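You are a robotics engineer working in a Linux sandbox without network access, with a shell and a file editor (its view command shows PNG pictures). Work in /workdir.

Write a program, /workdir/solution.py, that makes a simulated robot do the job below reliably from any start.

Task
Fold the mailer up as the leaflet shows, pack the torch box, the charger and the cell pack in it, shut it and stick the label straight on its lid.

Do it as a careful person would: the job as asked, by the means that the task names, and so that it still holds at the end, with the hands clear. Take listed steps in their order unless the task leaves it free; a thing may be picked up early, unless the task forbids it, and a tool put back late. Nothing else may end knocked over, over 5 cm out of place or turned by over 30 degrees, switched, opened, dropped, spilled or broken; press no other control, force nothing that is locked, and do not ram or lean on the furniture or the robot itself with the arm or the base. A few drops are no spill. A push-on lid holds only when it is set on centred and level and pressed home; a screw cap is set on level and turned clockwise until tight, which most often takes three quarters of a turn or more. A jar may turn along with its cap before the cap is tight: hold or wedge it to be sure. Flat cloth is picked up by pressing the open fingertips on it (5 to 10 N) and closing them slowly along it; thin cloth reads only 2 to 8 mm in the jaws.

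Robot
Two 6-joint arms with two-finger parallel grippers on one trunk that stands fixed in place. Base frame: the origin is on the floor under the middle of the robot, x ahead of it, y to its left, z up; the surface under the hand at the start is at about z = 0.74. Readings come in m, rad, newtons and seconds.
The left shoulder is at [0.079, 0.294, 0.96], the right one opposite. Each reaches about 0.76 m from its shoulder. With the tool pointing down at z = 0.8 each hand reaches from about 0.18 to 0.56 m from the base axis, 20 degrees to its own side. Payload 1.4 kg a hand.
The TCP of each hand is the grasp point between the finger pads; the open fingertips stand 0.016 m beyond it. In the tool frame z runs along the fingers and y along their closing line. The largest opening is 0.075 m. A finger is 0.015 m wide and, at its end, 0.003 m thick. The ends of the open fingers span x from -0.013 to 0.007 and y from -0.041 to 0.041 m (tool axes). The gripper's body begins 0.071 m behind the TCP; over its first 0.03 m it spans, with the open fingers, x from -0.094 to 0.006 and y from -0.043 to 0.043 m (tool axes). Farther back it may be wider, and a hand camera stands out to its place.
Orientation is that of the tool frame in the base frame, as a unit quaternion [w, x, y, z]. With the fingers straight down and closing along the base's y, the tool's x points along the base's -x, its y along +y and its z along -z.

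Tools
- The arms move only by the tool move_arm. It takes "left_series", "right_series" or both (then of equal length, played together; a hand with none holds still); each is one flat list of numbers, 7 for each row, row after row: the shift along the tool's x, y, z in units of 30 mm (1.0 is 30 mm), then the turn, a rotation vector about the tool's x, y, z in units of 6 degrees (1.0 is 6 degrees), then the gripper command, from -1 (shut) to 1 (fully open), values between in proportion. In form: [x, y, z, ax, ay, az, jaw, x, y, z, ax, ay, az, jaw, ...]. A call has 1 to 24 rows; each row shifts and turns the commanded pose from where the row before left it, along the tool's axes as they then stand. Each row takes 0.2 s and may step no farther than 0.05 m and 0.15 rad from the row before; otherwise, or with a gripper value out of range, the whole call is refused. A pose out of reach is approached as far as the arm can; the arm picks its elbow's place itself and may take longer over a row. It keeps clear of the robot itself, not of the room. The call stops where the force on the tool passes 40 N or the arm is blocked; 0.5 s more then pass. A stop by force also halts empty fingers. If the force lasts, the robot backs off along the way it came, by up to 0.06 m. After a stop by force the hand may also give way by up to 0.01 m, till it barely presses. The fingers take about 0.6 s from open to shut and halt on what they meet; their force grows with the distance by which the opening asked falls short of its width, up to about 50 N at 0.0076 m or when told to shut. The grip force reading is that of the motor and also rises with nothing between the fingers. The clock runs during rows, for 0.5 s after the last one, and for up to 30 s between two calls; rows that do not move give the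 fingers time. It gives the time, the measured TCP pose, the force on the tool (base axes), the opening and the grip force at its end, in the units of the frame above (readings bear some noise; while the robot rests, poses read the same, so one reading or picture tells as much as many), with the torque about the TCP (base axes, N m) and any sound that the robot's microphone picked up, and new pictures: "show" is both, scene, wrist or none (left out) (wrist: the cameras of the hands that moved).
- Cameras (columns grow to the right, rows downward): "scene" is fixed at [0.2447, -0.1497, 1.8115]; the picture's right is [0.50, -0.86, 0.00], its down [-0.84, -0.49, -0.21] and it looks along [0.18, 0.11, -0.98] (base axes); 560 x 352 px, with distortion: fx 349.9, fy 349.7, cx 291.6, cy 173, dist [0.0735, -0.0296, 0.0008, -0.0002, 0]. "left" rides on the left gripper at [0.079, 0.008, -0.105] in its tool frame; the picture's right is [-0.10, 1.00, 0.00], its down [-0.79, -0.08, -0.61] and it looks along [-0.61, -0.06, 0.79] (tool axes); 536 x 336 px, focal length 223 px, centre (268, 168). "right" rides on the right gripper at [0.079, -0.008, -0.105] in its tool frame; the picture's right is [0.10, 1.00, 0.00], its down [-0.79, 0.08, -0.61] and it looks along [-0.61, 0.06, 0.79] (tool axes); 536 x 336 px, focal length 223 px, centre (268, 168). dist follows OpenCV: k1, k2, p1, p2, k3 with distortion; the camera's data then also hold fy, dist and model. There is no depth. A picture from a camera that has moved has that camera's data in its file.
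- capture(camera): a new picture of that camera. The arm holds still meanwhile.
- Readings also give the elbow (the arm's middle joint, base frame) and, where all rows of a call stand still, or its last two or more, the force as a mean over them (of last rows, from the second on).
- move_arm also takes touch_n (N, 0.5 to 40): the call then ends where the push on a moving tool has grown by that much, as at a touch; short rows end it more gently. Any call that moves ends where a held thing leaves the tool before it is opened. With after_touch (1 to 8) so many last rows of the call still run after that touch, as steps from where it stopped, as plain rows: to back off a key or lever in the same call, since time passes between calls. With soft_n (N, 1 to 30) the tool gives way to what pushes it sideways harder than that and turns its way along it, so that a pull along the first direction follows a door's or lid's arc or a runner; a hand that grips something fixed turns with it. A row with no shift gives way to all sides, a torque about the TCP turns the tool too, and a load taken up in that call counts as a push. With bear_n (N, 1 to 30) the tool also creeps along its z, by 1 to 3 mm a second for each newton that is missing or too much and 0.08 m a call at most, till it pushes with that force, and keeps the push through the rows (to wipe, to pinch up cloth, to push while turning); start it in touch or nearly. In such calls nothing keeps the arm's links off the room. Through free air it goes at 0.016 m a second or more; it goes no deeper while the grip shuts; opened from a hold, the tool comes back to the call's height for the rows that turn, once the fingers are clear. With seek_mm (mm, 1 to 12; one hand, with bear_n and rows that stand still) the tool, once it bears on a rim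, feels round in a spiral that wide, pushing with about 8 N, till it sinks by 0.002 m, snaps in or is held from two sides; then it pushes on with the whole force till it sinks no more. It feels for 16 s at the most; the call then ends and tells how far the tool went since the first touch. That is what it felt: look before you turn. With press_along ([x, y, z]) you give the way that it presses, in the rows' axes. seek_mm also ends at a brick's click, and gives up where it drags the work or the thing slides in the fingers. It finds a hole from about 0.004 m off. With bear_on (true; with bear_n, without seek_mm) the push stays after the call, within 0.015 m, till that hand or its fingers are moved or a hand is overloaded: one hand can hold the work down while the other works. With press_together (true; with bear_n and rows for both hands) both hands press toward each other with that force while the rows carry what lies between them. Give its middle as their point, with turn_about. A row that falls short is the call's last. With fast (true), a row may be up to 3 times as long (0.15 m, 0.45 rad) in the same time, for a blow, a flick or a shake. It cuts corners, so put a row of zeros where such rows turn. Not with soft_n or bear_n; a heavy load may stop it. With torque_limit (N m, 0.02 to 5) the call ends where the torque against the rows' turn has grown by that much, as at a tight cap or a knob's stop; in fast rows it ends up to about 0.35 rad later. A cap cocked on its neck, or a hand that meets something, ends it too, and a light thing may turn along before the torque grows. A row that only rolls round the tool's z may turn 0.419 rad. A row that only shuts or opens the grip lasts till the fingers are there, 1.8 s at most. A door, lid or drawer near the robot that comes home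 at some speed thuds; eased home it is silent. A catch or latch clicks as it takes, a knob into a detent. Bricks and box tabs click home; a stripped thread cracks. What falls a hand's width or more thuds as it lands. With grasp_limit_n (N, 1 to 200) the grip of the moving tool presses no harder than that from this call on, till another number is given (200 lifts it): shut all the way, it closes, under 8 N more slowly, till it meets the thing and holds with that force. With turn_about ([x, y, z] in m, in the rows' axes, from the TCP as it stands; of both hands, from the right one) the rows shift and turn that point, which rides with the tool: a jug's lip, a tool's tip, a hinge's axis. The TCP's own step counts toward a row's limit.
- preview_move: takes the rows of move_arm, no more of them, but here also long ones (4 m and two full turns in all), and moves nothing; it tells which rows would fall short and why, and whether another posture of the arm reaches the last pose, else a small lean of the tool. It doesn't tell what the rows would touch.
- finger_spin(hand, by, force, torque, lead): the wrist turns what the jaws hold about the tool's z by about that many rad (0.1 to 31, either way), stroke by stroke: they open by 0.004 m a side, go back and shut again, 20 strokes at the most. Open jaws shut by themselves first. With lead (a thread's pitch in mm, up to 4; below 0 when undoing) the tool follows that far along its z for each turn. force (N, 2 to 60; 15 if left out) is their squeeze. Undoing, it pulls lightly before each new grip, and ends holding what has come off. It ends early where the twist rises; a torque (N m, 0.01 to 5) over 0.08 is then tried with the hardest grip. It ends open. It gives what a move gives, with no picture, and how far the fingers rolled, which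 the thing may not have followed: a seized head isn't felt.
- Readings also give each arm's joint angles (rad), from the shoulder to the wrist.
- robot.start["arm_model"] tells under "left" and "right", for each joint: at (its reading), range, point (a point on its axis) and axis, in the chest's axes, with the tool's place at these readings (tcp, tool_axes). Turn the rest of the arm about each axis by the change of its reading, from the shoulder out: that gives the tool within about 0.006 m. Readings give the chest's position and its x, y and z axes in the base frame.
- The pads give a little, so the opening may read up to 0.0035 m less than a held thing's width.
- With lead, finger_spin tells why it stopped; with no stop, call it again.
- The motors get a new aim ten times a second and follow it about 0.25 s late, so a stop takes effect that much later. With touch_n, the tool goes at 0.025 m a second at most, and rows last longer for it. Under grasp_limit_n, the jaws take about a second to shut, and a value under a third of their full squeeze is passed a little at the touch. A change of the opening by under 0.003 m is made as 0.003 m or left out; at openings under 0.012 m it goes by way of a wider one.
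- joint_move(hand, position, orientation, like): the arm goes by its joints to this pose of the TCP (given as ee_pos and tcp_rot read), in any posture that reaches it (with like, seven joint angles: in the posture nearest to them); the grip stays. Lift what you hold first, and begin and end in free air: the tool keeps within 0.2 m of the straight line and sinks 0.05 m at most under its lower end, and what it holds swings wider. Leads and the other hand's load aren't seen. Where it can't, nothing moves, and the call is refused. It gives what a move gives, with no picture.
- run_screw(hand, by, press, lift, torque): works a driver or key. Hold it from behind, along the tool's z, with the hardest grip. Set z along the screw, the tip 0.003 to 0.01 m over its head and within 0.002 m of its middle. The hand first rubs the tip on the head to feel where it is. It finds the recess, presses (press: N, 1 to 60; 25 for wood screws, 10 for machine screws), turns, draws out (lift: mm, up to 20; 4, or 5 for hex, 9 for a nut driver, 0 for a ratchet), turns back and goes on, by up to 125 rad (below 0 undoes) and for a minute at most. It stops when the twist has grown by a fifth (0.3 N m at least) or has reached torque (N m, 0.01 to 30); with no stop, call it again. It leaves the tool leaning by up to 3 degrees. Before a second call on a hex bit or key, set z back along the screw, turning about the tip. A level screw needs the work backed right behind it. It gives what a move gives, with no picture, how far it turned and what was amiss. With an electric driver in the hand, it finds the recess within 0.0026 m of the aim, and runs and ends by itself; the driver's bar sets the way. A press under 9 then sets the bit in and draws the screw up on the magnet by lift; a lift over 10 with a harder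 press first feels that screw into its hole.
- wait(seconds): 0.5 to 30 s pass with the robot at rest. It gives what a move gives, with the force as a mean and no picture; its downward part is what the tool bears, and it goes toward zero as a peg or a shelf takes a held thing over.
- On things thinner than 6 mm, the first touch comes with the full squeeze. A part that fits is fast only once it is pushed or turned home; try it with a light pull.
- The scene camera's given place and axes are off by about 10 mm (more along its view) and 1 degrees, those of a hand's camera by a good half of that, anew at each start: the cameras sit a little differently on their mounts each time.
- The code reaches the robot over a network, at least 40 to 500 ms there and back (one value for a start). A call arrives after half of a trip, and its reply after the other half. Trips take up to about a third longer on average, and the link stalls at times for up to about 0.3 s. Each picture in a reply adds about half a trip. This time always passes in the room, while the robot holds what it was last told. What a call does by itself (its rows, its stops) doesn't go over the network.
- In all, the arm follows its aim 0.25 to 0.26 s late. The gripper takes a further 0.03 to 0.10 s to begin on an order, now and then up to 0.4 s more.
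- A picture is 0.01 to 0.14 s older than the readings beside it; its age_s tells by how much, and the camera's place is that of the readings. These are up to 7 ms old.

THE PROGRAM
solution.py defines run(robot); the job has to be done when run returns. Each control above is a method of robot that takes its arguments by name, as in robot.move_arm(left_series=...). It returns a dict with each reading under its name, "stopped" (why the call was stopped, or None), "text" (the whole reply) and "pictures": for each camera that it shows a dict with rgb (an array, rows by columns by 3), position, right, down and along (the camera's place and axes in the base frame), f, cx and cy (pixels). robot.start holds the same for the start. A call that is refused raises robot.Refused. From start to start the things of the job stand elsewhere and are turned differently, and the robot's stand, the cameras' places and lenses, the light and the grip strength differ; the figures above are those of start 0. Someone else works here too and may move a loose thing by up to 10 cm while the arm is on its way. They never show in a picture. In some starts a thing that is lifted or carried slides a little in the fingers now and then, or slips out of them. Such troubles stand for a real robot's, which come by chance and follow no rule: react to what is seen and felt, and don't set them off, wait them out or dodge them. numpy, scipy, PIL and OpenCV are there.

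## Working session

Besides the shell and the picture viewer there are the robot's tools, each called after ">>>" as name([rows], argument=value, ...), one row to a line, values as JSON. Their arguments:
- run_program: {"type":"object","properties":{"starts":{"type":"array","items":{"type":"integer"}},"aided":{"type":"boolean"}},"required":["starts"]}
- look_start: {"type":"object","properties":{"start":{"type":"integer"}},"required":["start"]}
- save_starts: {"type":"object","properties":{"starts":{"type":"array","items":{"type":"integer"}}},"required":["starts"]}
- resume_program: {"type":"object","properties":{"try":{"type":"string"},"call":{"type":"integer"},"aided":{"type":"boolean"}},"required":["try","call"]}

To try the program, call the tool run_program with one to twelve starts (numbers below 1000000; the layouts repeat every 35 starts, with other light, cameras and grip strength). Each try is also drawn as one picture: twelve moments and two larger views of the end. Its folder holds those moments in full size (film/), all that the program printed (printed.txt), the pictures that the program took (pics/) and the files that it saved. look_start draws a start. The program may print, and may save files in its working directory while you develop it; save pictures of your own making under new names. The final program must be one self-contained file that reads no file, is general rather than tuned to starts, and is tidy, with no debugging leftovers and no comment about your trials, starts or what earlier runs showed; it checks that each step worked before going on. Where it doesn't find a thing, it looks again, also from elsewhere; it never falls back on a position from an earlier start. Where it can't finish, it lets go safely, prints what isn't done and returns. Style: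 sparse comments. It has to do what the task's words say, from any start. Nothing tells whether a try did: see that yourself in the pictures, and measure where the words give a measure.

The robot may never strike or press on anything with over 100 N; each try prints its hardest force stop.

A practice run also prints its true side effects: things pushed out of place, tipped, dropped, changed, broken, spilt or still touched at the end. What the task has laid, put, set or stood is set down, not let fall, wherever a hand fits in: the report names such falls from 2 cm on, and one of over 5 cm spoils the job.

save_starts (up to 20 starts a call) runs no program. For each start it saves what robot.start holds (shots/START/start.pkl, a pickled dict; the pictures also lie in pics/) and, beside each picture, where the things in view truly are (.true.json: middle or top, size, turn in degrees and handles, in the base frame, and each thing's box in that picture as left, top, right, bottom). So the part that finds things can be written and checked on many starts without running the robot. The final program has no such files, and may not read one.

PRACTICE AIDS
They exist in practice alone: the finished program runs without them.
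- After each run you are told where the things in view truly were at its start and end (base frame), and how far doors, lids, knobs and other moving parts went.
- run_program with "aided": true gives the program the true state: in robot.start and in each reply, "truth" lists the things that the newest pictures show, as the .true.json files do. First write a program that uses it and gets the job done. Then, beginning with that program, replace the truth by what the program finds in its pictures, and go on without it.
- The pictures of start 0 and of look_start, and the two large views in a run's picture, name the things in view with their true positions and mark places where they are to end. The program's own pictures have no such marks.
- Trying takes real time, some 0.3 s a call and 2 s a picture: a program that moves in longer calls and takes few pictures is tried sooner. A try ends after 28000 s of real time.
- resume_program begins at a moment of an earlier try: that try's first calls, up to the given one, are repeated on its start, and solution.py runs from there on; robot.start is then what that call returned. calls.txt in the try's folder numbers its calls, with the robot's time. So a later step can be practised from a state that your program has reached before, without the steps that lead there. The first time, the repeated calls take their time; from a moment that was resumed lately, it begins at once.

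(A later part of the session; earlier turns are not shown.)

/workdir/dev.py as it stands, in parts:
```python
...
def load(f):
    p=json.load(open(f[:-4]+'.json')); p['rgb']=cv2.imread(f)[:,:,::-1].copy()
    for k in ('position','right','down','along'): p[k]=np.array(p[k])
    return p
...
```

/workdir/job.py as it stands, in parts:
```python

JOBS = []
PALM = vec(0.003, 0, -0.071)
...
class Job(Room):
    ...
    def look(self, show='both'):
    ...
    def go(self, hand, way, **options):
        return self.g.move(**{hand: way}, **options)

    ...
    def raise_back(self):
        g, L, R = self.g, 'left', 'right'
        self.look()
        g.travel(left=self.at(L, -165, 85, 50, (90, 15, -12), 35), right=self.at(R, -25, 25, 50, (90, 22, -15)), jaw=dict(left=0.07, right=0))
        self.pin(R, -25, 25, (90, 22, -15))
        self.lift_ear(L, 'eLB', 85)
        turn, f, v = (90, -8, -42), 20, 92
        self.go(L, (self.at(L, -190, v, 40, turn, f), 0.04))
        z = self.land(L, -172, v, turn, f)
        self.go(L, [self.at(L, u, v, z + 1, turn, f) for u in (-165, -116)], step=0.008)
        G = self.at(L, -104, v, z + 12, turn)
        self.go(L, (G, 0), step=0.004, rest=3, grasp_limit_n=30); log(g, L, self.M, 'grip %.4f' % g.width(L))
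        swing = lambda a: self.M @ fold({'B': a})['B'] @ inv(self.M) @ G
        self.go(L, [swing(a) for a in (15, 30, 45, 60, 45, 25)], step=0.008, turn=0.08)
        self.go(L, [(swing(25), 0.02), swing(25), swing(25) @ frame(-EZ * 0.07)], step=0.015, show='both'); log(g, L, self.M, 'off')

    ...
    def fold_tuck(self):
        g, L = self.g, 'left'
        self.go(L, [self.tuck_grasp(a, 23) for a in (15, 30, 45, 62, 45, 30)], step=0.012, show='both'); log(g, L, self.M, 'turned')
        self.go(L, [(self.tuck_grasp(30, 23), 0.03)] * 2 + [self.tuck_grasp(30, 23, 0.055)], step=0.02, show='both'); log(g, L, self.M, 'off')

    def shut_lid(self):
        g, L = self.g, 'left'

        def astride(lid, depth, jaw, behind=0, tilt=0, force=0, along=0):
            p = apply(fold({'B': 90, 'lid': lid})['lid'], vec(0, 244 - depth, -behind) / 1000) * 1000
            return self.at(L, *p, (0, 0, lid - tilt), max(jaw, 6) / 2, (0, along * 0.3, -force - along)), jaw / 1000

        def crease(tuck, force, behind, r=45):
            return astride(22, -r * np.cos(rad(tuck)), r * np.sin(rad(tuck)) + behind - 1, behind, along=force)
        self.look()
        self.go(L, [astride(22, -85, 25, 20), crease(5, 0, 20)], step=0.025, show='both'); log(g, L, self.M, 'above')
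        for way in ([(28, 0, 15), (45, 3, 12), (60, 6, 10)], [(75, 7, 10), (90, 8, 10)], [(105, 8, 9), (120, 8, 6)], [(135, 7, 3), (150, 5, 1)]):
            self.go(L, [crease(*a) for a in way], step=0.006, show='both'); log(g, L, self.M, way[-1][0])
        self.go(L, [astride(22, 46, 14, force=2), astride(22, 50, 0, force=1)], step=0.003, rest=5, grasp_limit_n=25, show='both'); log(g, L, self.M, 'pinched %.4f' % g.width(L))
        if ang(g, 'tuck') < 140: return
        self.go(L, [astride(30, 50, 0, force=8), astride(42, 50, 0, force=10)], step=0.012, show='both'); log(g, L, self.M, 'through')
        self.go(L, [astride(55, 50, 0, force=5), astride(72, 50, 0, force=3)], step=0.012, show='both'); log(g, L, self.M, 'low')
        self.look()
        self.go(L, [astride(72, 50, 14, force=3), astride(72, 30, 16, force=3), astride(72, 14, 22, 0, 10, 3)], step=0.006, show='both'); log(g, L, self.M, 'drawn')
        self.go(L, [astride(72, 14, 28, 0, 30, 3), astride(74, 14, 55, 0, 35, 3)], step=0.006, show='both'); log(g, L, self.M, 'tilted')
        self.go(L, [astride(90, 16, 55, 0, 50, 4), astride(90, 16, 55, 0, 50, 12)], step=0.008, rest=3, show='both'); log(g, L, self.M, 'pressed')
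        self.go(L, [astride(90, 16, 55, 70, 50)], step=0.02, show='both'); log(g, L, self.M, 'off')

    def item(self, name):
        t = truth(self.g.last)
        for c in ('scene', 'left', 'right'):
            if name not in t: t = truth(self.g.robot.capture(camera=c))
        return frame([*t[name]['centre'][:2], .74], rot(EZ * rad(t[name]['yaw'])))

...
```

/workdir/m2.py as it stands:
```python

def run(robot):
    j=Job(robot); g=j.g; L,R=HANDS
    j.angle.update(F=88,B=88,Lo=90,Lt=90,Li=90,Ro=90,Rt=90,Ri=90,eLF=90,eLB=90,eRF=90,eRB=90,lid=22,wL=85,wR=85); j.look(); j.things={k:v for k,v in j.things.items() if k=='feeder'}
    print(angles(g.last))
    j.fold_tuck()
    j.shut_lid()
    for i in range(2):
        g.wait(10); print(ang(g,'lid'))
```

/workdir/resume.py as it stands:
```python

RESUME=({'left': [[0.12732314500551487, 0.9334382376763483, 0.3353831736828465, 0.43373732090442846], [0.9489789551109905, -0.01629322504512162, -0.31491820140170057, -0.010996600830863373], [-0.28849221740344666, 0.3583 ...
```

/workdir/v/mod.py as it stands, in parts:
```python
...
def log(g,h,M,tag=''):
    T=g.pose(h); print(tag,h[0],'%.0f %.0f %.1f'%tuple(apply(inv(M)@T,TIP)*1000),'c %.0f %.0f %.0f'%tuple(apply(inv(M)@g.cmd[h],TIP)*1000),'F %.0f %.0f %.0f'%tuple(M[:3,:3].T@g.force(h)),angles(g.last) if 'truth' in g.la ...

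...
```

>>> resume_program(try="079_start1", call=270, aided=true)

```text
start 1: the program ran to its end; ended at 757 s after 16 calls; force stops 0; side effects: sp mailer flap is still touched; picture: runs/083_start1/film.png
truly, at the start (base frame, m): mailer middle [0.411, 0.055, 0.741], turned -83.0 degrees; torch box middle [0.312, 0.351, 0.753], turned 141.0 degrees; mailer inside top [0.415, 0.055, 0.743], turned -83.0 degrees; charger middle [0.607, 0.314, 0.751], turned 164.0 degrees; cell pack middle [0.317, -0.252, 0.752], turned -79.0 degrees; label middle [0.479, -0.366, 0.815], turned -77.0 degrees; mailer right front ear middle [0.334, -0.078, 0.741], turned to -0.0 degrees (shut 90.0, open 0.0); mailer right wall top middle [0.43, -0.109, 0.741], turned to 0.0 degrees (shut 90.0, open 0.0); mailer right inner wall middle [0.434, -0.143, 0.741], turned to 0.0 degrees (shut 90.0, open 0.0); mailer right outer wall middle [0.426, -0.075, 0.741], turned to 0.0 degrees (shut 90.0, open 0.0); mailer left front ear middle [0.306, 0.166, 0.741], turned to -0.0 degrees (shut 90.0, open 0.0); mailer front wall middle [0.319, 0.044, 0.741], turned to 0.0 degrees (shut 90.0, open 0.0); mailer left outer wall middle [0.396, 0.184, 0.741], turned to 0.0 degrees (shut 90.0, open 0.0); mailer left wall top middle [0.392, 0.218, 0.741], turned to 0.0 degrees (shut 90.0, open 0.0); mailer left inner wall middle [0.388, 0.252, 0.741], turned to 0.0 degrees (shut 90.0, open 0.0); mailer right back ear middle [0.517, -0.056, 0.741], turned to 0.0 degrees (shut 90.0, open 0.0)
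truly, at the end (base frame, m): mailer middle [0.399, 0.025, 0.741], turned -94.0 degrees; torch box middle [0.407, 0.084, 0.756], turned 80.0 degrees; charger middle [0.409, 0.032, 0.754], turned 83.0 degrees; label middle [0.482, -0.361, 0.815], turned -80.0 degrees; mailer tuck flap middle [0.361, 0.027, 0.849], turned to 120.8 degrees (shut 90.0, open 0.0); mailer lid middle [0.412, 0.024, 0.841], turned to 51.9 degrees (shut 90.0, open 0.0); mailer back wall middle [0.46, 0.02, 0.773], turned to 91.0 degrees (shut 90.0, open 0.0); mailer front wall middle [0.338, 0.029, 0.773], turned to 89.4 degrees (shut 90.0, open 0.0); mailer left lid wing middle [0.403, 0.112, 0.823], turned to 88.1 degrees (shut 90.0, open 0.0); mailer right lid wing middle [0.391, -0.063, 0.823], turned to 88.1 degrees (shut 90.0, open 0.0); mailer left wall top middle [0.406, 0.12, 0.805], turned to 88.7 degrees (shut 90.0, open 0.0); mailer right wall top middle [0.392, -0.07, 0.805], turned to 90.1 degrees (shut 90.0, open 0.0); mailer right inner wall middle [0.393, -0.067, 0.773], turned to 89.2 degrees (shut 90.0, open 0.0); mailer right outer wall middle [0.392, -0.074, 0.773], turned to 89.6 degrees (shut 90.0, open 0.0); mailer left inner wall middle [0.406, 0.116, 0.774], turned to 90.6 degrees (shut 90.0, open 0.0); label feeder middle [0.517, -0.355, 0.777], turned -80.0 degrees
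truly, parts that move: mailer right front ear turns from 90 (shut) to 0 (open) degrees: -0 at the start, -0 to 89.5 on the way, 89.5 at the end; mailer right wall top turns from 90 (shut) to 0 (open) degrees: 0 at the start, 0 to 90.1 on the way, 90.1 at the end; mailer right inner wall turns from 90 (shut) to 0 (open) degrees: 0 at the start, 0 to 98.3 on the way, 89.2 at the end; mailer right outer wall turns from 90 (shut) to 0 (open) degrees: 0 at the start, 0 to 89.6 on the way, 89.6 at the end; mailer left front ear turns from 90 (shut) to 0 (open) degrees: -0 at the start, -0 to -0 on the way, -0 at the end; mailer front wall turns from 90 (shut) to 0 (open) degrees: 0 at the start, 0 to 89.9 on the way, 89.4 at the end; mailer left outer wall turns from 90 (shut) to 0 (open) degrees: 0 at the start, 0 to 0 on the way, 0 at the end; mailer left wall top turns from 90 (shut) to 0 (open) degrees: 0 at the start, 0 to 88.8 on the way, 88.7 at the end
Li=103 Ri=98 Rt=81 Ro=90 F=89 B=91 lid=21 tuck=-5 eRF=90 eLB=90 wR=79 |429 22 741 y-91 t0
turned l 37 4 204.8 c 35 1 196 F 1 1 -0 Ri=98 Rt=81 Ro=90 F=89 B=91 lid=21 tuck=27 eRF=90 eLB=90 wR=79 |437 17 741 y-92 t0
off l 18 -38 229.0 c 18 -39 230 F 1 2 -0 Li=103 Ri=98 Rt=81 Ro=90 F=89 B=91 lid=21 tuck=27 eLB=90 wR=79 |437 17 741 y-92 t0
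above l -1 8 225.2 c 0 9 221 F 4 4 2 Li=103 Ri=98 Rt=81 Ro=90 F=89 B=91 lid=21 tuck=27 eRF=90 eLB=90 wR=79 |437 17 741 y-92 t0
60 l 0 -0 189.7 c -2 -11 168 F 2 2 6 Lt=77 Ri=98 Rt=81 Ro=90 F=90 B=91 lid=23 tuck=71 eRF=90 eLB=90 wR=80 |437 17 741 y-92 t0
90 l -1 -3 154.3 c -4 -9 138 F -2 -0 3 Li=100 Lt=80 Ri=98 Rt=81 Ro=90 F=90 B=91 lid=24 tuck=107 eLB=90 wR=80 |437 17 741 y-92 t0
120 l -1 8 140.1 c -4 0 118 F 0 -0 5 Li=100 Lt=80 Ri=98 Rt=81 Ro=90 F=90 B=91 lid=24 tuck=130 eLB=90 wR=80 |436 17 741 y-92 t0
150 l -1 22 132.7 c -2 17 117 F -3 -3 2 Lt=79 Ri=98 Rt=81 Ro=90 B=91 lid=23 tuck=160 eRF=90 wL=80 wR=80 |433 17 741 y-92 t0
pinched 0.0092 l -1 28 133.3 c -1 31 124 F -1 -3 2 Lt=79 Ri=98 Rt=81 Ro=90 B=90 lid=23 tuck=172 eRF=90 wL=80 wR=80 |431 16 742 y-92 t0
through l -0 5 118.2 c -15 -21 63 F -1 -3 14 Lt=89 Ri=89 Rt=90 Ro=90 F=90 B=90 lid=45 tuck=172 wL=88 wR=88 |431 16 742 y-92 t1
low l -6 -8 89.5 c -3 -10 69 F 1 -3 7 Lt=89 Ri=89 Rt=90 Ro=90 F=90 B=90 lid=76 tuck=172 wL=89 wR=89 |443 16 742 y-94 t0
drawn l 0 -41 89.5 c -3 -50 73 F -0 1 1 Li=91 Lt=89 Ri=89 Rt=90 F=90 B=91 lid=71 tuck=162 wL=89 wR=89 |414 17 741 y-95 t0
tilted l 2 -56 79.7 c -4 -71 64 F -1 -1 4 Li=91 Lt=89 Ri=89 Rt=90 Ro=90 F=90 B=91 lid=70 tuck=125 eLB=90 wL=89 wR=89 |408 18 741 y-94 t0
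pressed l 6 -55 72.0 c -20 -107 -2 F -3 -1 23 Li=91 Lt=89 Ri=89 Rt=90 Ro=90 F=90 B=91 lid=71 tuck=130 wL=89 wR=89 |407 18 741 y-94 t0
off l -5 -66 112.9 c 0 -63 118 F -1 -0 -2 Li=91 Lt=89 Ri=89 Rt=90 Ro=90 F=89 B=91 lid=52 tuck=121 eLB=90 wL=88 wR=88 |399 25 741 y-94 t0
52.2
51.9
```

```bash
cd /workdir
tail -18 runs/083_start1/calls.txt | tr '\n' ';'; python - <<'E'
import pickle,numpy as np
for t,c,j in pickle.load(open('runs/083_start1/cmds.pkl','rb')): print(round(t,1),np.round(np.array(c['left'])[:3,3],3),j['left'],end='; ')
s=open('job.py').read()
a=s.index("        self.go(L, [astride(55, 50, 0, force=5)"); b=s.index("    def item")
s=s[:a]+'''        self.go(L, [astride(53, 50, 0, force=3)], step=0.012, show='both'); log(g, L, self.M, 'low')
        self.go(L, [astride(53, 50, a, force=1) for a in (20, 38, 54)] + [astride(53, 50, 54, force=1), astride(53, 27, 54, force=1)], step=0.006, show='both'); log(g, L, self.M, 'drawn')
        self.go(L, [astride(54, 26, 42, force=2), astride(56, 25, 32, force=3)], step=0.004, rest=1, show='both'); log(g, L, self.M, 'vee')
        self.go(L, [astride(70, 24, 31, 0, 5, 4)], step=0.008, show='both'); log(g, L, self.M, 'entered')
        self.go(L, [astride(71, 26, 33, 0, 25, 4), astride(71, 26, 40, 0, 40, 4), astride(72, 26, 60, 0, 46, 4)], step=0.006, show='both'); log(g, L, self.M, 'tilted')
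        self.go(L, [astride(90, 26, 60, 0, 60, 4), astride(90, 26, 60, 0, 60, 12)], step=0.008, rest=3, show='both'); log(g, L, self.M, 'pressed')
        self.go(L, [astride(90, 26, 60, 70, 60)], step=0.02, show='both'); log(g, L, self.M, 'off')

'''+s[b:]
s=s.replace("        self.look()\n        self.go(L, [astride(22, -85","        self.look()\n        if not SKIP: self.go(L, [astride(22, -85").replace("        for way in ([(28, 0, 15)","        for way in () if SKIP else ([(28, 0, 15)").replace("        self.go(L, [astride(22, 46, 14","        if not SKIP: self.go(L, [astride(22, 46, 14").replace("JOBS = []","JOBS = []; SKIP = False")
open('job.py','w').write(s)
s=open('m2.py').read()
s=s.replace("    j.fold_tuck()\n","").replace("def run","SKIP=True\ndef run")
open('m2.py','w').write(s)
E
```

```text
269 689.3 s move_arm;270 694.3 s move_arm;271 698.8 s move_arm;272 701.2 s move_arm;273 704.0 s move_arm;274 707.4 s move_arm;275 709.8 s move_arm;276 711.8 s move_arm;277 713.8 s move_arm;278 717.2 s move_arm;279 720.0 s move_arm;280 722.4 s move_arm;281 725.6 s move_arm;282 728.6 s move_arm;283 732.6 s move_arm;284 735.2 s move_arm;285 746.4 s wait;286 757.2 s wait;698.8 [ 0.417 -0.011  0.946] 0.0; 701.2 [0.377 0.007 0.98 ] 0.03; 704.0 [0.44  0.014 0.975] 0.022922008423644617; 707.4 [0.421 0.016 0.923] 0.04797114317029974; 709.8 [0.423 0.018 0.893] 0.054; 711.8 [0.433 0.018 0.873] 0.04397114317029974; 713.8 [0.449 0.016 0.872] 0.022499999999999996; 717.2 [0.462 0.014 0.879] 0.0; 720.0 [0.408 0.029 0.816] 0.0; 722.4 [0.412 0.018 0.814] 0.0; 725.6 [0.379 0.021 0.821] 0.022; 728.6 [0.363 0.023 0.817] 0.055; 732.6 [0.33  0.041 0.752] 0.055; 735.2 [0.369 0.018 0.87 ] 0.055; 
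```

```bash
cd /workdir; python res.py 083_start1 278; ./mk.sh lib.py card.py world.py xl.py job.py m2.py resume.py; ANG="dict(lid=22,B=88,wL=85,wR=85,tuck=150)" python dry.py .429 .022 -91
```

```text
717.2 717.2
built
calls 8
```

>>> resume_program(try="083_start1", call=278, aided=true)

```text
start 1: the program ran to its end; ended at 761 s after 10 calls; force stops 0; side effects: sp mailer lid is still touched; sp mailer flap is still touched; picture: runs/084_start1/film.png
truly, at the start (base frame, m): mailer middle [0.411, 0.055, 0.741], turned -83.0 degrees; torch box middle [0.312, 0.351, 0.753], turned 141.0 degrees; mailer inside top [0.415, 0.055, 0.743], turned -83.0 degrees; charger middle [0.607, 0.314, 0.751], turned 164.0 degrees; cell pack middle [0.317, -0.252, 0.752], turned -79.0 degrees; label middle [0.479, -0.366, 0.815], turned -77.0 degrees; mailer right front ear middle [0.334, -0.078, 0.741], turned to -0.0 degrees (shut 90.0, open 0.0); mailer right wall top middle [0.43, -0.109, 0.741], turned to 0.0 degrees (shut 90.0, open 0.0); mailer right inner wall middle [0.434, -0.143, 0.741], turned to 0.0 degrees (shut 90.0, open 0.0); mailer right outer wall middle [0.426, -0.075, 0.741], turned to 0.0 degrees (shut 90.0, open 0.0); mailer left front ear middle [0.306, 0.166, 0.741], turned to -0.0 degrees (shut 90.0, open 0.0); mailer front wall middle [0.319, 0.044, 0.741], turned to 0.0 degrees (shut 90.0, open 0.0); mailer left outer wall middle [0.396, 0.184, 0.741], turned to 0.0 degrees (shut 90.0, open 0.0); mailer left wall top middle [0.392, 0.218, 0.741], turned to 0.0 degrees (shut 90.0, open 0.0); mailer left inner wall middle [0.388, 0.252, 0.741], turned to 0.0 degrees (shut 90.0, open 0.0); mailer right back ear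 middle [0.517, -0.056, 0.741], turned to 0.0 degrees (shut 90.0, open 0.0)
truly, at the end (base frame, m): mailer middle [0.364, 0.03, 0.741], turned -92.0 degrees; torch box middle [0.371, 0.088, 0.756], turned 82.0 degrees; label middle [0.482, -0.361, 0.815], turned -80.0 degrees; mailer lid middle [0.39, 0.029, 0.854], turned to 33.0 degrees (shut 90.0, open 0.0); mailer tuck flap middle [0.342, 0.03, 0.88], turned to 113.9 degrees (shut 90.0, open 0.0); mailer left lid wing middle [0.373, 0.118, 0.842], turned to 86.0 degrees (shut 90.0, open 0.0); mailer back wall middle [0.424, 0.028, 0.773], turned to 91.2 degrees (shut 90.0, open 0.0); mailer front wall middle [0.302, 0.032, 0.773], turned to 90.6 degrees (shut 90.0, open 0.0); mailer left wall top middle [0.367, 0.125, 0.805], turned to 88.8 degrees (shut 90.0, open 0.0); mailer right lid wing middle [0.367, -0.059, 0.842], turned to 85.9 degrees (shut 90.0, open 0.0); mailer left inner wall middle [0.367, 0.121, 0.774], turned to 90.6 degrees (shut 90.0, open 0.0); mailer right wall top middle [0.36, -0.065, 0.805], turned to 90.1 degrees (shut 90.0, open 0.0); mailer right outer wall middle [0.36, -0.069, 0.773], turned to 89.6 degrees (shut 90.0, open 0.0); label feeder middle [0.517, -0.355, 0.777], turned -80.0 degrees; leaflet middle [0.851, -0.003, 0.873], turned -89.0 degrees
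truly, parts that move: mailer right front ear turns from 90 (shut) to 0 (open) degrees: -0 at the start, -0 to 89.5 on the way, 89.5 at the end; mailer right wall top turns from 90 (shut) to 0 (open) degrees: 0 at the start, 0 to 90.1 on the way, 90.1 at the end; mailer right inner wall turns from 90 (shut) to 0 (open) degrees: 0 at the start, 0 to 98.3 on the way, 89.2 at the end; mailer right outer wall turns from 90 (shut) to 0 (open) degrees: 0 at the start, 0 to 89.6 on the way, 89.6 at the end; mailer left front ear turns from 90 (shut) to 0 (open) degrees: -0 at the start, -0 to -0 on the way, -0 at the end; mailer front wall turns from 90 (shut) to 0 (open) degrees: 0 at the start, 0 to 91.2 on the way, 90.6 at the end; mailer left outer wall turns from 90 (shut) to 0 (open) degrees: 0 at the start, 0 to 0 on the way, 0 at the end; mailer left wall top turns from 90 (shut) to 0 (open) degrees: 0 at the start, 0 to 88.8 on the way, 88.8 at the end
Lt=79 Ri=98 Rt=81 Ro=90 B=90 lid=23 tuck=172 eRF=90 wL=80 wR=80 |431 16 742 y-92 t0
through l -1 9 118.3 c -15 -21 64 F -0 -3 13 Lt=89 Ri=89 Rt=90 Ro=90 F=90 B=90 lid=44 tuck=172 wL=88 wR=88 |431 16 742 y-92 t0
low l -2 6 112.1 c -4 -3 88 F 1 1 4 Lt=89 Ri=89 Rt=90 Ro=90 F=90 B=91 lid=55 tuck=172 wL=88 wR=88 |437 16 741 y-93 t0
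drawn l 0 -23 102.3 c -1 -31 94 F 0 2 0 Li=91 Lt=89 Ri=89 Rt=90 Ro=90 F=90 B=91 lid=45 tuck=105 wL=88 wR=88 |414 15 741 y-93 t0
vee l 0 -25 101.4 c -3 -33 89 F 1 1 3 Li=91 Lt=89 Ri=89 Rt=90 Ro=90 F=90 B=91 lid=46 tuck=105 wL=88 wR=88 |412 15 741 y-94 t0
entered l -0 -31 93.5 c -4 -42 64 F -3 -2 9 Li=91 Lt=89 Ri=89 Rt=90 Ro=90 F=91 B=91 lid=55 tuck=107 wL=88 wR=88 |412 15 743 y-93 t1
tilted l 6 -29 103.7 c -5 -67 66 F -1 2 5 Li=91 Lt=89 Ri=89 Rt=90 Ro=90 F=91 B=91 lid=36 tuck=106 eLB=90 wL=86 wR=86 |406 13 741 y-92 t0
pressed l 9 -28 80.5 c -19 -101 6 F -1 2 14 Li=91 Lt=89 Ri=89 Rt=90 Ro=90 F=91 B=91 lid=48 tuck=120 eLB=90 wL=88 wR=88 |404 13 741 y-92 t0
   ! stopped in row 6 (left hand): the held thing left the tool; the commanded pose is now the measured one
off l -11 -59 98.8 c -11 -59 99 F 0 0 -0 Li=91 Lt=89 Ri=89 Rt=90 Ro=90 F=91 B=91 lid=34 tuck=116 eLB=90 wL=86 wR=86 |364 30 741 y-92 t0
33.3
33.0
```

```bash
cd /workdir && ls && wc -l lib.py card.py world.py xl.py job.py m2.py && cat lib.py card.py
```

```text
cam.py
card.py
clr.py
crop.py
dev.py
dry.py
geo.py
job.py
lib.py
m1.py
m2.py
mk.sh
mont.py
old
outl.py
pb.py
pics
res.py
resume.py
runs
shots
solution.py
start0
stats.py
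t1.py
t2.py
t3.py
t4.py
v
world.py
xl.py
  226 lib.py
   64 card.py
   90 world.py
   74 xl.py
  408 job.py
    9 m2.py
  871 total
import numpy as np
import cv2
from scipy.spatial.transform import Rotation as Rot
from scipy.optimize import least_squares

HANDS = ('left', 'right')
SIDE = {'left': 1, 'right': -1}
DOWN = np.diag([-1., 1., -1.])
EX, EY, EZ = np.eye(3)
rad, deg = np.radians, np.degrees
norm = np.linalg.norm


def vec(*a):
    return np.array(a, float)


def unit(v):
    return np.asarray(v, float) / norm(v)


def rot(v):
    return cv2.Rodrigues(np.asarray(v, float))[0]


def rotvec(R):
    return Rot.from_matrix(R).as_rotvec()


def frame(p, R=np.eye(3)):
    T = np.eye(4)
    T[:3, :3], T[:3, 3] = R, p
    return T


def inv(T):
    return frame(-T[:3, :3].T @ T[:3, 3], T[:3, :3].T)


def apply(T, pts):
    return np.asarray(pts, float) @ T[:3, :3].T + T[:3, 3]


def blend(A, B, s):
    return frame(A[:3, 3] + s * (B[:3, 3] - A[:3, 3]), A[:3, :3] @ rot(s * rotvec(A[:3, :3].T @ B[:3, :3])))


def spread(A, B):
    """How far a hand's corners lie apart in two poses."""
    corners = vec([0, 0, 0.016], [-0.09, 0, -0.08], [0.09, 0, -0.12])
    return norm(apply(A, corners) - apply(B, corners), axis=1).max()


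def wrap(a):
    return (a + np.pi) % (2 * np.pi) - np.pi


# Arm geometry; joints are (azimuth, shoulder, elbow, wrist pitch, wrist yaw, roll).
UPPER, FORE, FORE_TILT, WRIST = 0.264, np.hypot(0.245, 0.06), np.arctan2(0.06, 0.245), 0.074
HAND = vec(0.044, 0, 0.1663)
TOOL0 = vec([0, 0, 1], [0, 1, 0], [-1, 0, 0])
Q_LO = vec(-2.5, -1.535, 0.30, -1.535, -1.535, -2.059)
Q_HI = vec(2.5, 2.059, 3.054, 1.535, 1.535, 2.059)


def shoulder(hand):
    return vec(0.06, 0.3 * SIDE[hand], 0.96)


def links(hand, q):
    """Elbow, wrist pitch point, wrist centre and tool frame."""
    A = rot(EZ * q[0])
    a = q[1] + q[2] - np.pi / 2
    elbow = shoulder(hand) + A @ vec(0.02 + UPPER * np.sin(q[1]), 0, UPPER * np.cos(q[1]))
    pitch = elbow + A @ vec(np.cos(a - FORE_TILT), 0, -np.sin(a - FORE_TILT)) * FORE
    R = A @ rot(EY * (a + q[3]))
    centre = pitch + R[:, 0] * WRIST
    R = R @ rot(EZ * q[4]) @ rot(EX * q[5]) @ TOOL0
    return elbow, pitch, centre, frame(centre + R @ HAND, R)


def fk(hand, q):
    return links(hand, q)[3]


def ik(hand, T):
    """Joint angles and their least margin to a limit (below 0: out of reach)."""
    R = T[:3, :3]
    w = T[:3, 3] - R @ HAND - shoulder(hand)
    az = np.arctan2(w[1], w[0])
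    M = rot(-EZ * az) @ R @ TOOL0.T
    yaw = np.arcsin(np.clip(M[1, 0], -1, 1))
    pitch = np.arctan2(-M[2, 0], M[0, 0])
    roll = np.arctan2(-M[1, 2], M[1, 1])
    x = np.hypot(w[0], w[1]) - 0.02 - WRIST * np.cos(pitch)
    z = w[2] + WRIST * np.sin(pitch)
    d = np.hypot(x, z)
    c = (d * d - UPPER ** 2 - FORE ** 2) / (2 * UPPER * FORE)
    bend = np.arccos(np.clip(c, -1, 1))
    q1 = np.arctan2(x, z) - np.arctan2(FORE * np.sin(bend), UPPER + FORE * np.cos(bend))
    q2 = bend + FORE_TILT
    q = vec(az, q1, q2, wrap(pitch - (q1 + q2 - np.pi / 2)), yaw, roll)
    margin = min((q - Q_LO).min(), (Q_HI - q).min())
    return q, min(margin, 6 * (UPPER + FORE - d))


STIFF = vec(80, 80, 80, 10, 10, 10)


def forcing(hand, T, force, point):
    """The command under which the soft arm rests at T while `point` (tool frame) pushes with `force`."""
    q = ik(hand, T)[0]
    J = np.array([apply(fk(hand, q + d), point) - apply(fk(hand, q), point) for d in np.eye(6) * 1e-4]) / 1e-4
    return fk(hand, q + J @ force / STIFF) @ inv(fk(hand, q)) @ T


# Balls (x, y, z, radius) that fill the hand and a shut finger, in the tool frame, and the wrist, about its centre.
HAND_BALLS = vec([-10, 32, -82, 15], [-10, 0, -84, 15], [-10, -32, -82, 15], [-86, 33, -80, 13], [-86, 0, -82, 13],
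                 [-86, -33, -80, 13], [-48, 0, -98, 33], [-44, 0, -135, 35], [90, 0, -127, 15], [56, 0, -104, 14]) / 1000
FINGER_BALLS = vec([4, 2, 13, 3], [-9, 2, 13, 3], [1, 4, 0, 5], [-22, 4, 0, 4], [0, 6, -16, 7], [-19, 6, -16, 6],
                   [-37, 5, -16, 5], [-3, 9, -35, 9], [-28, 8, -35, 8], [-52, 7, -35, 7], [-6, 12, -58, 12],
                   [-38, 11, -58, 11], [-70, 10, -58, 10]) / 1000
WRIST_BALLS = vec([0, 0, 13, 33], [0, 0, 45, 33], [4, 0, 76, 32], [-22, 0, 72, 32], [-71, 0, 7, 49]) / 1000


def placed(T, balls):
    return np.c_[apply(T, balls[:, :3]), balls[:, 3]]


def body(hand, T, jaw=0):
    """The balls that fill an arm."""
    q = ik(hand, T)[0]
    elbow, pitch, centre, _ = links(hand, q)
    W = frame(centre, rot(EZ * q[0]) @ rot(EY * (q[1] + q[2] + q[3] - np.pi / 2)))
    finger = FINGER_BALLS + [0, jaw / 2, 0, 0]
    fore = [[*(pitch + s * (elbow - pitch)), 0.035] for s in (0.25, 0.5, 0.75, 1)]
    return np.vstack([placed(T, np.vstack([finger, finger * [1, -1, 1, 1], HAND_BALLS])), placed(W, WRIST_BALLS), fore])


def gap(a, b):
    return (norm(a[..., None, :3] - b[:, :3], axis=-1) - a[..., 3:] - b[:, 3]).min(axis=(-2, -1))


def trunk_gap(T):
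    """Room left between a hand and the robot's platform."""
    body, camera = apply(T, [[-0.044, 0, -0.075], [0.079, 0, -0.105]])
    return min(max(body[0] - 0.225, body[2] - 0.97, abs(body[1]) - 0.49), max(camera[0] - 0.2, camera[2] - 0.86))


class Rig:
    """Tracks the commanded poses and turns paths into rows."""

    def __init__(self, robot):
        self.robot = robot
        self.last = robot.start
        self.cmd = {h: self.pose(h) for h in HANDS}
        self.jaw = {h: self.width(h) for h in HANDS}
        self.clicks = 0

    def note(self, reply):
        self.last = reply
        self.clicks += sum(line.count('click') for line in reply['text'].splitlines() if 'heard' in line)
        return reply

    def wait(self, seconds):
        return self.note(self.robot.wait(seconds=seconds))

    def pose(self, hand, reply=None):
        r = reply or self.last
        w, x, y, z = r[hand + '_tcp_rot']
        return frame(r[hand + '_ee_pos'], Rot.from_quat([x, y, z, w]).as_matrix())

    def width(self, hand):
        return self.last[hand + '_width']

    def force(self, hand):
        return np.array(self.last[hand + '_ft_force'])

    def play(self, paths, show=None, tries=2, **options):
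        """paths: hand -> equally long lists of (pose, opening)."""
        n = len(next(iter(paths.values())))
        size = int(np.ceil(n / np.ceil(n / 24)))
        for i in range(0, n, size):
            call = dict(options)
            for hand, path in paths.items():
                rows, T = [], self.cmd[hand]
                for U, jaw in path[i:i + size]:
                    D = inv(T) @ U
                    rows += [*(D[:3, 3] / 0.03), *(deg(rotvec(D[:3, :3])) / 6), np.clip(jaw / 0.0375 - 1, -1, 1)]
                    T = U
                call[hand + '_series'] = [float(v) for v in rows]
                self.cmd[hand], self.jaw[hand] = T, jaw
            if show and i + size >= n:
                call['show'] = show
            self.note(self.robot.move_arm(**call))
            if self.last['stopped']:
                self.cmd = {h: self.pose(h) for h in HANDS}
                break
            if 'short by' in self.last['text']:
                off = sum(np.array([spread(T, self.pose(h)) for T, _ in path[i:i + size]]) for h, path in paths.items())
                done = i + len(off) - int(np.argmin(off[::-1]))
                for hand, path in paths.items():
                    self.cmd[hand], self.jaw[hand] = path[done - 1]
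                if done < n and tries:
                    return self.play({h: path[done:] for h, path in paths.items()}, show, tries - 1, **options)
                break
        return self.last

    def move(self, step=0.03, turn=0.12, rest=0, show=None, left=None, right=None, **options):
        """Straight legs through waypoints, each a pose or (pose, opening); two hands keep in step."""
        ways = {h: w if isinstance(w, list) else [w] for h, w in (('left', left), ('right', right)) if w is not None}
        now = {h: (self.cmd[h], self.jaw[h]) for h in ways}
        paths = {h: [] for h in ways}
        for k in range(max(map(len, ways.values()))):
            goal, n = {}, 1
            for h, w in ways.items():
                g = w[min(k, len(w) - 1)]
                goal[h] = g if isinstance(g, tuple) else (g, now[h][1])
                D = inv(now[h][0]) @ goal[h][0]
                n = max(n, int(np.ceil(max(norm(D[:3, 3]) / step, norm(rotvec(D[:3, :3])) / turn))))
            for h in ways:
                paths[h] += [(blend(now[h][0], goal[h][0], (i + 1) / n), goal[h][1]) for i in range(n)]
            now = goal
        for h in ways:
            paths[h] += [now[h]] * rest
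        return self.play(paths, show, **options)


# The mailer: panel -> (parent, hinge point, way out from the hinge, outline), flat, in mm; u is right, v toward the lid.
def box(u0, u1, v0, v1):
    return [(u0, v0), (u1, v0), (u1, v1), (u0, v1)]


def blank():
    panels = {'floor': (None, (0, 0), (0, 1), box(-98.3, 98.3, -61.5, 61.5)),
              'F': ('floor', (0, -61.5), (0, -1), box(-95, 95, -123.5, -61.5)),
              'B': ('floor', (0, 61.5), (0, 1), box(-95, 95, 61.5, 124.2)),
              'lid': ('B', (0, 124.2), (0, 1), box(-87, 87, 124.2, 244)),
              'tuck': ('lid', (0, 244), (0, 1), [(82, 244), (82, 283), (76, 295), (64, 302),
                                                 (-64, 302), (-76, 295), (-82, 283), (-82, 244)])}
    ear = vec([95, 65], [148, 65], [151, 68], [151, 107], [127, 120.5], [95, 123])
    wing = vec([87, 127], [100, 131], [112, 140], [125, 156], [140, 179], [140, 221], [87, 239])
    for s, n in ((-1, 'L'), (1, 'R')):
        for name, parent, outline in ((n + 'o', 'floor', box(98.3, 161.4, -62.5, 62.5)),
                                      (n + 't', n + 'o', box(161.4, 168.1, -60, 60)),
                                      (n + 'i', n + 't', [(168.1, -59), (228.5, -56.5), (228.5, 56.5), (168.1, 59)]),
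                                      (f'e{n}B', 'B', ear), (f'e{n}F', 'F', ear * [1, -1]), ('w' + n, 'lid', wing)):
            outline = np.array(outline, float)
            panels[name] = (parent, (s * outline[0, 0], 0), (s, 0), outline * [s, 1])
    return {k: (p, vec(*h, 1.5) / 1000, np.cross(vec(*d, 0), EZ), np.c_[o, np.full(len(o), 1.5)] / 1000)
            for k, (p, h, d, o) in panels.items()}


PANELS = blank()


def about(point, turn):
    R = rot(turn)
    return frame(point - R @ point, R)


def fold(angles):
    """Each panel's motion from the flat blank, for hinge angles in degrees."""
    out = {None: np.eye(4)}
    for name, (parent, point, axis, _) in PANELS.items():
        out[name] = out[parent] @ about(point, axis * rad(angles.get(name, 0)))
    del out[None]
    return out


OUTLINES = np.array([np.resize(o[:, :2], (len(o), 2))[np.linspace(0, len(o) - 0.01, 8).astype(int)] for *_, o in PANELS.values()])


def card_gap(balls, M, angles):
    """The room between each ball and each panel."""
    back = np.array([inv(M @ T) for T in fold(angles).values()])
    p = np.einsum('kij,...j->...ki', back[:, :3, :3], balls[..., :3]) + back[:, :3, 3]
    edge = np.roll(OUTLINES, -1, 1) - OUTLINES
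    d = p[..., None, :2] - OUTLINES
    along = np.clip((d * edge).sum(-1) / ((edge * edge).sum(-1) + 1e-12), 0, 1)
    side = edge[..., 0] * d[..., 1] - edge[..., 1] * d[..., 0]
    outside = (side > 0).any(-1) & (side < 0).any(-1)
    beside = norm(d - along[..., None] * edge, axis=-1).min(-1) * outside
    return np.hypot(beside, p[..., 2] - 0.0015) - 0.0015 - balls[..., 3:]


def block_gap(balls, P, size):
    """The room between each ball and a block that stands at P."""
    p = np.abs(apply(inv(P), balls[..., :3]) - EZ * size[2] / 2) - np.array(size) / 2
    return norm(np.maximum(p, 0), axis=-1) - balls[..., 3]
```

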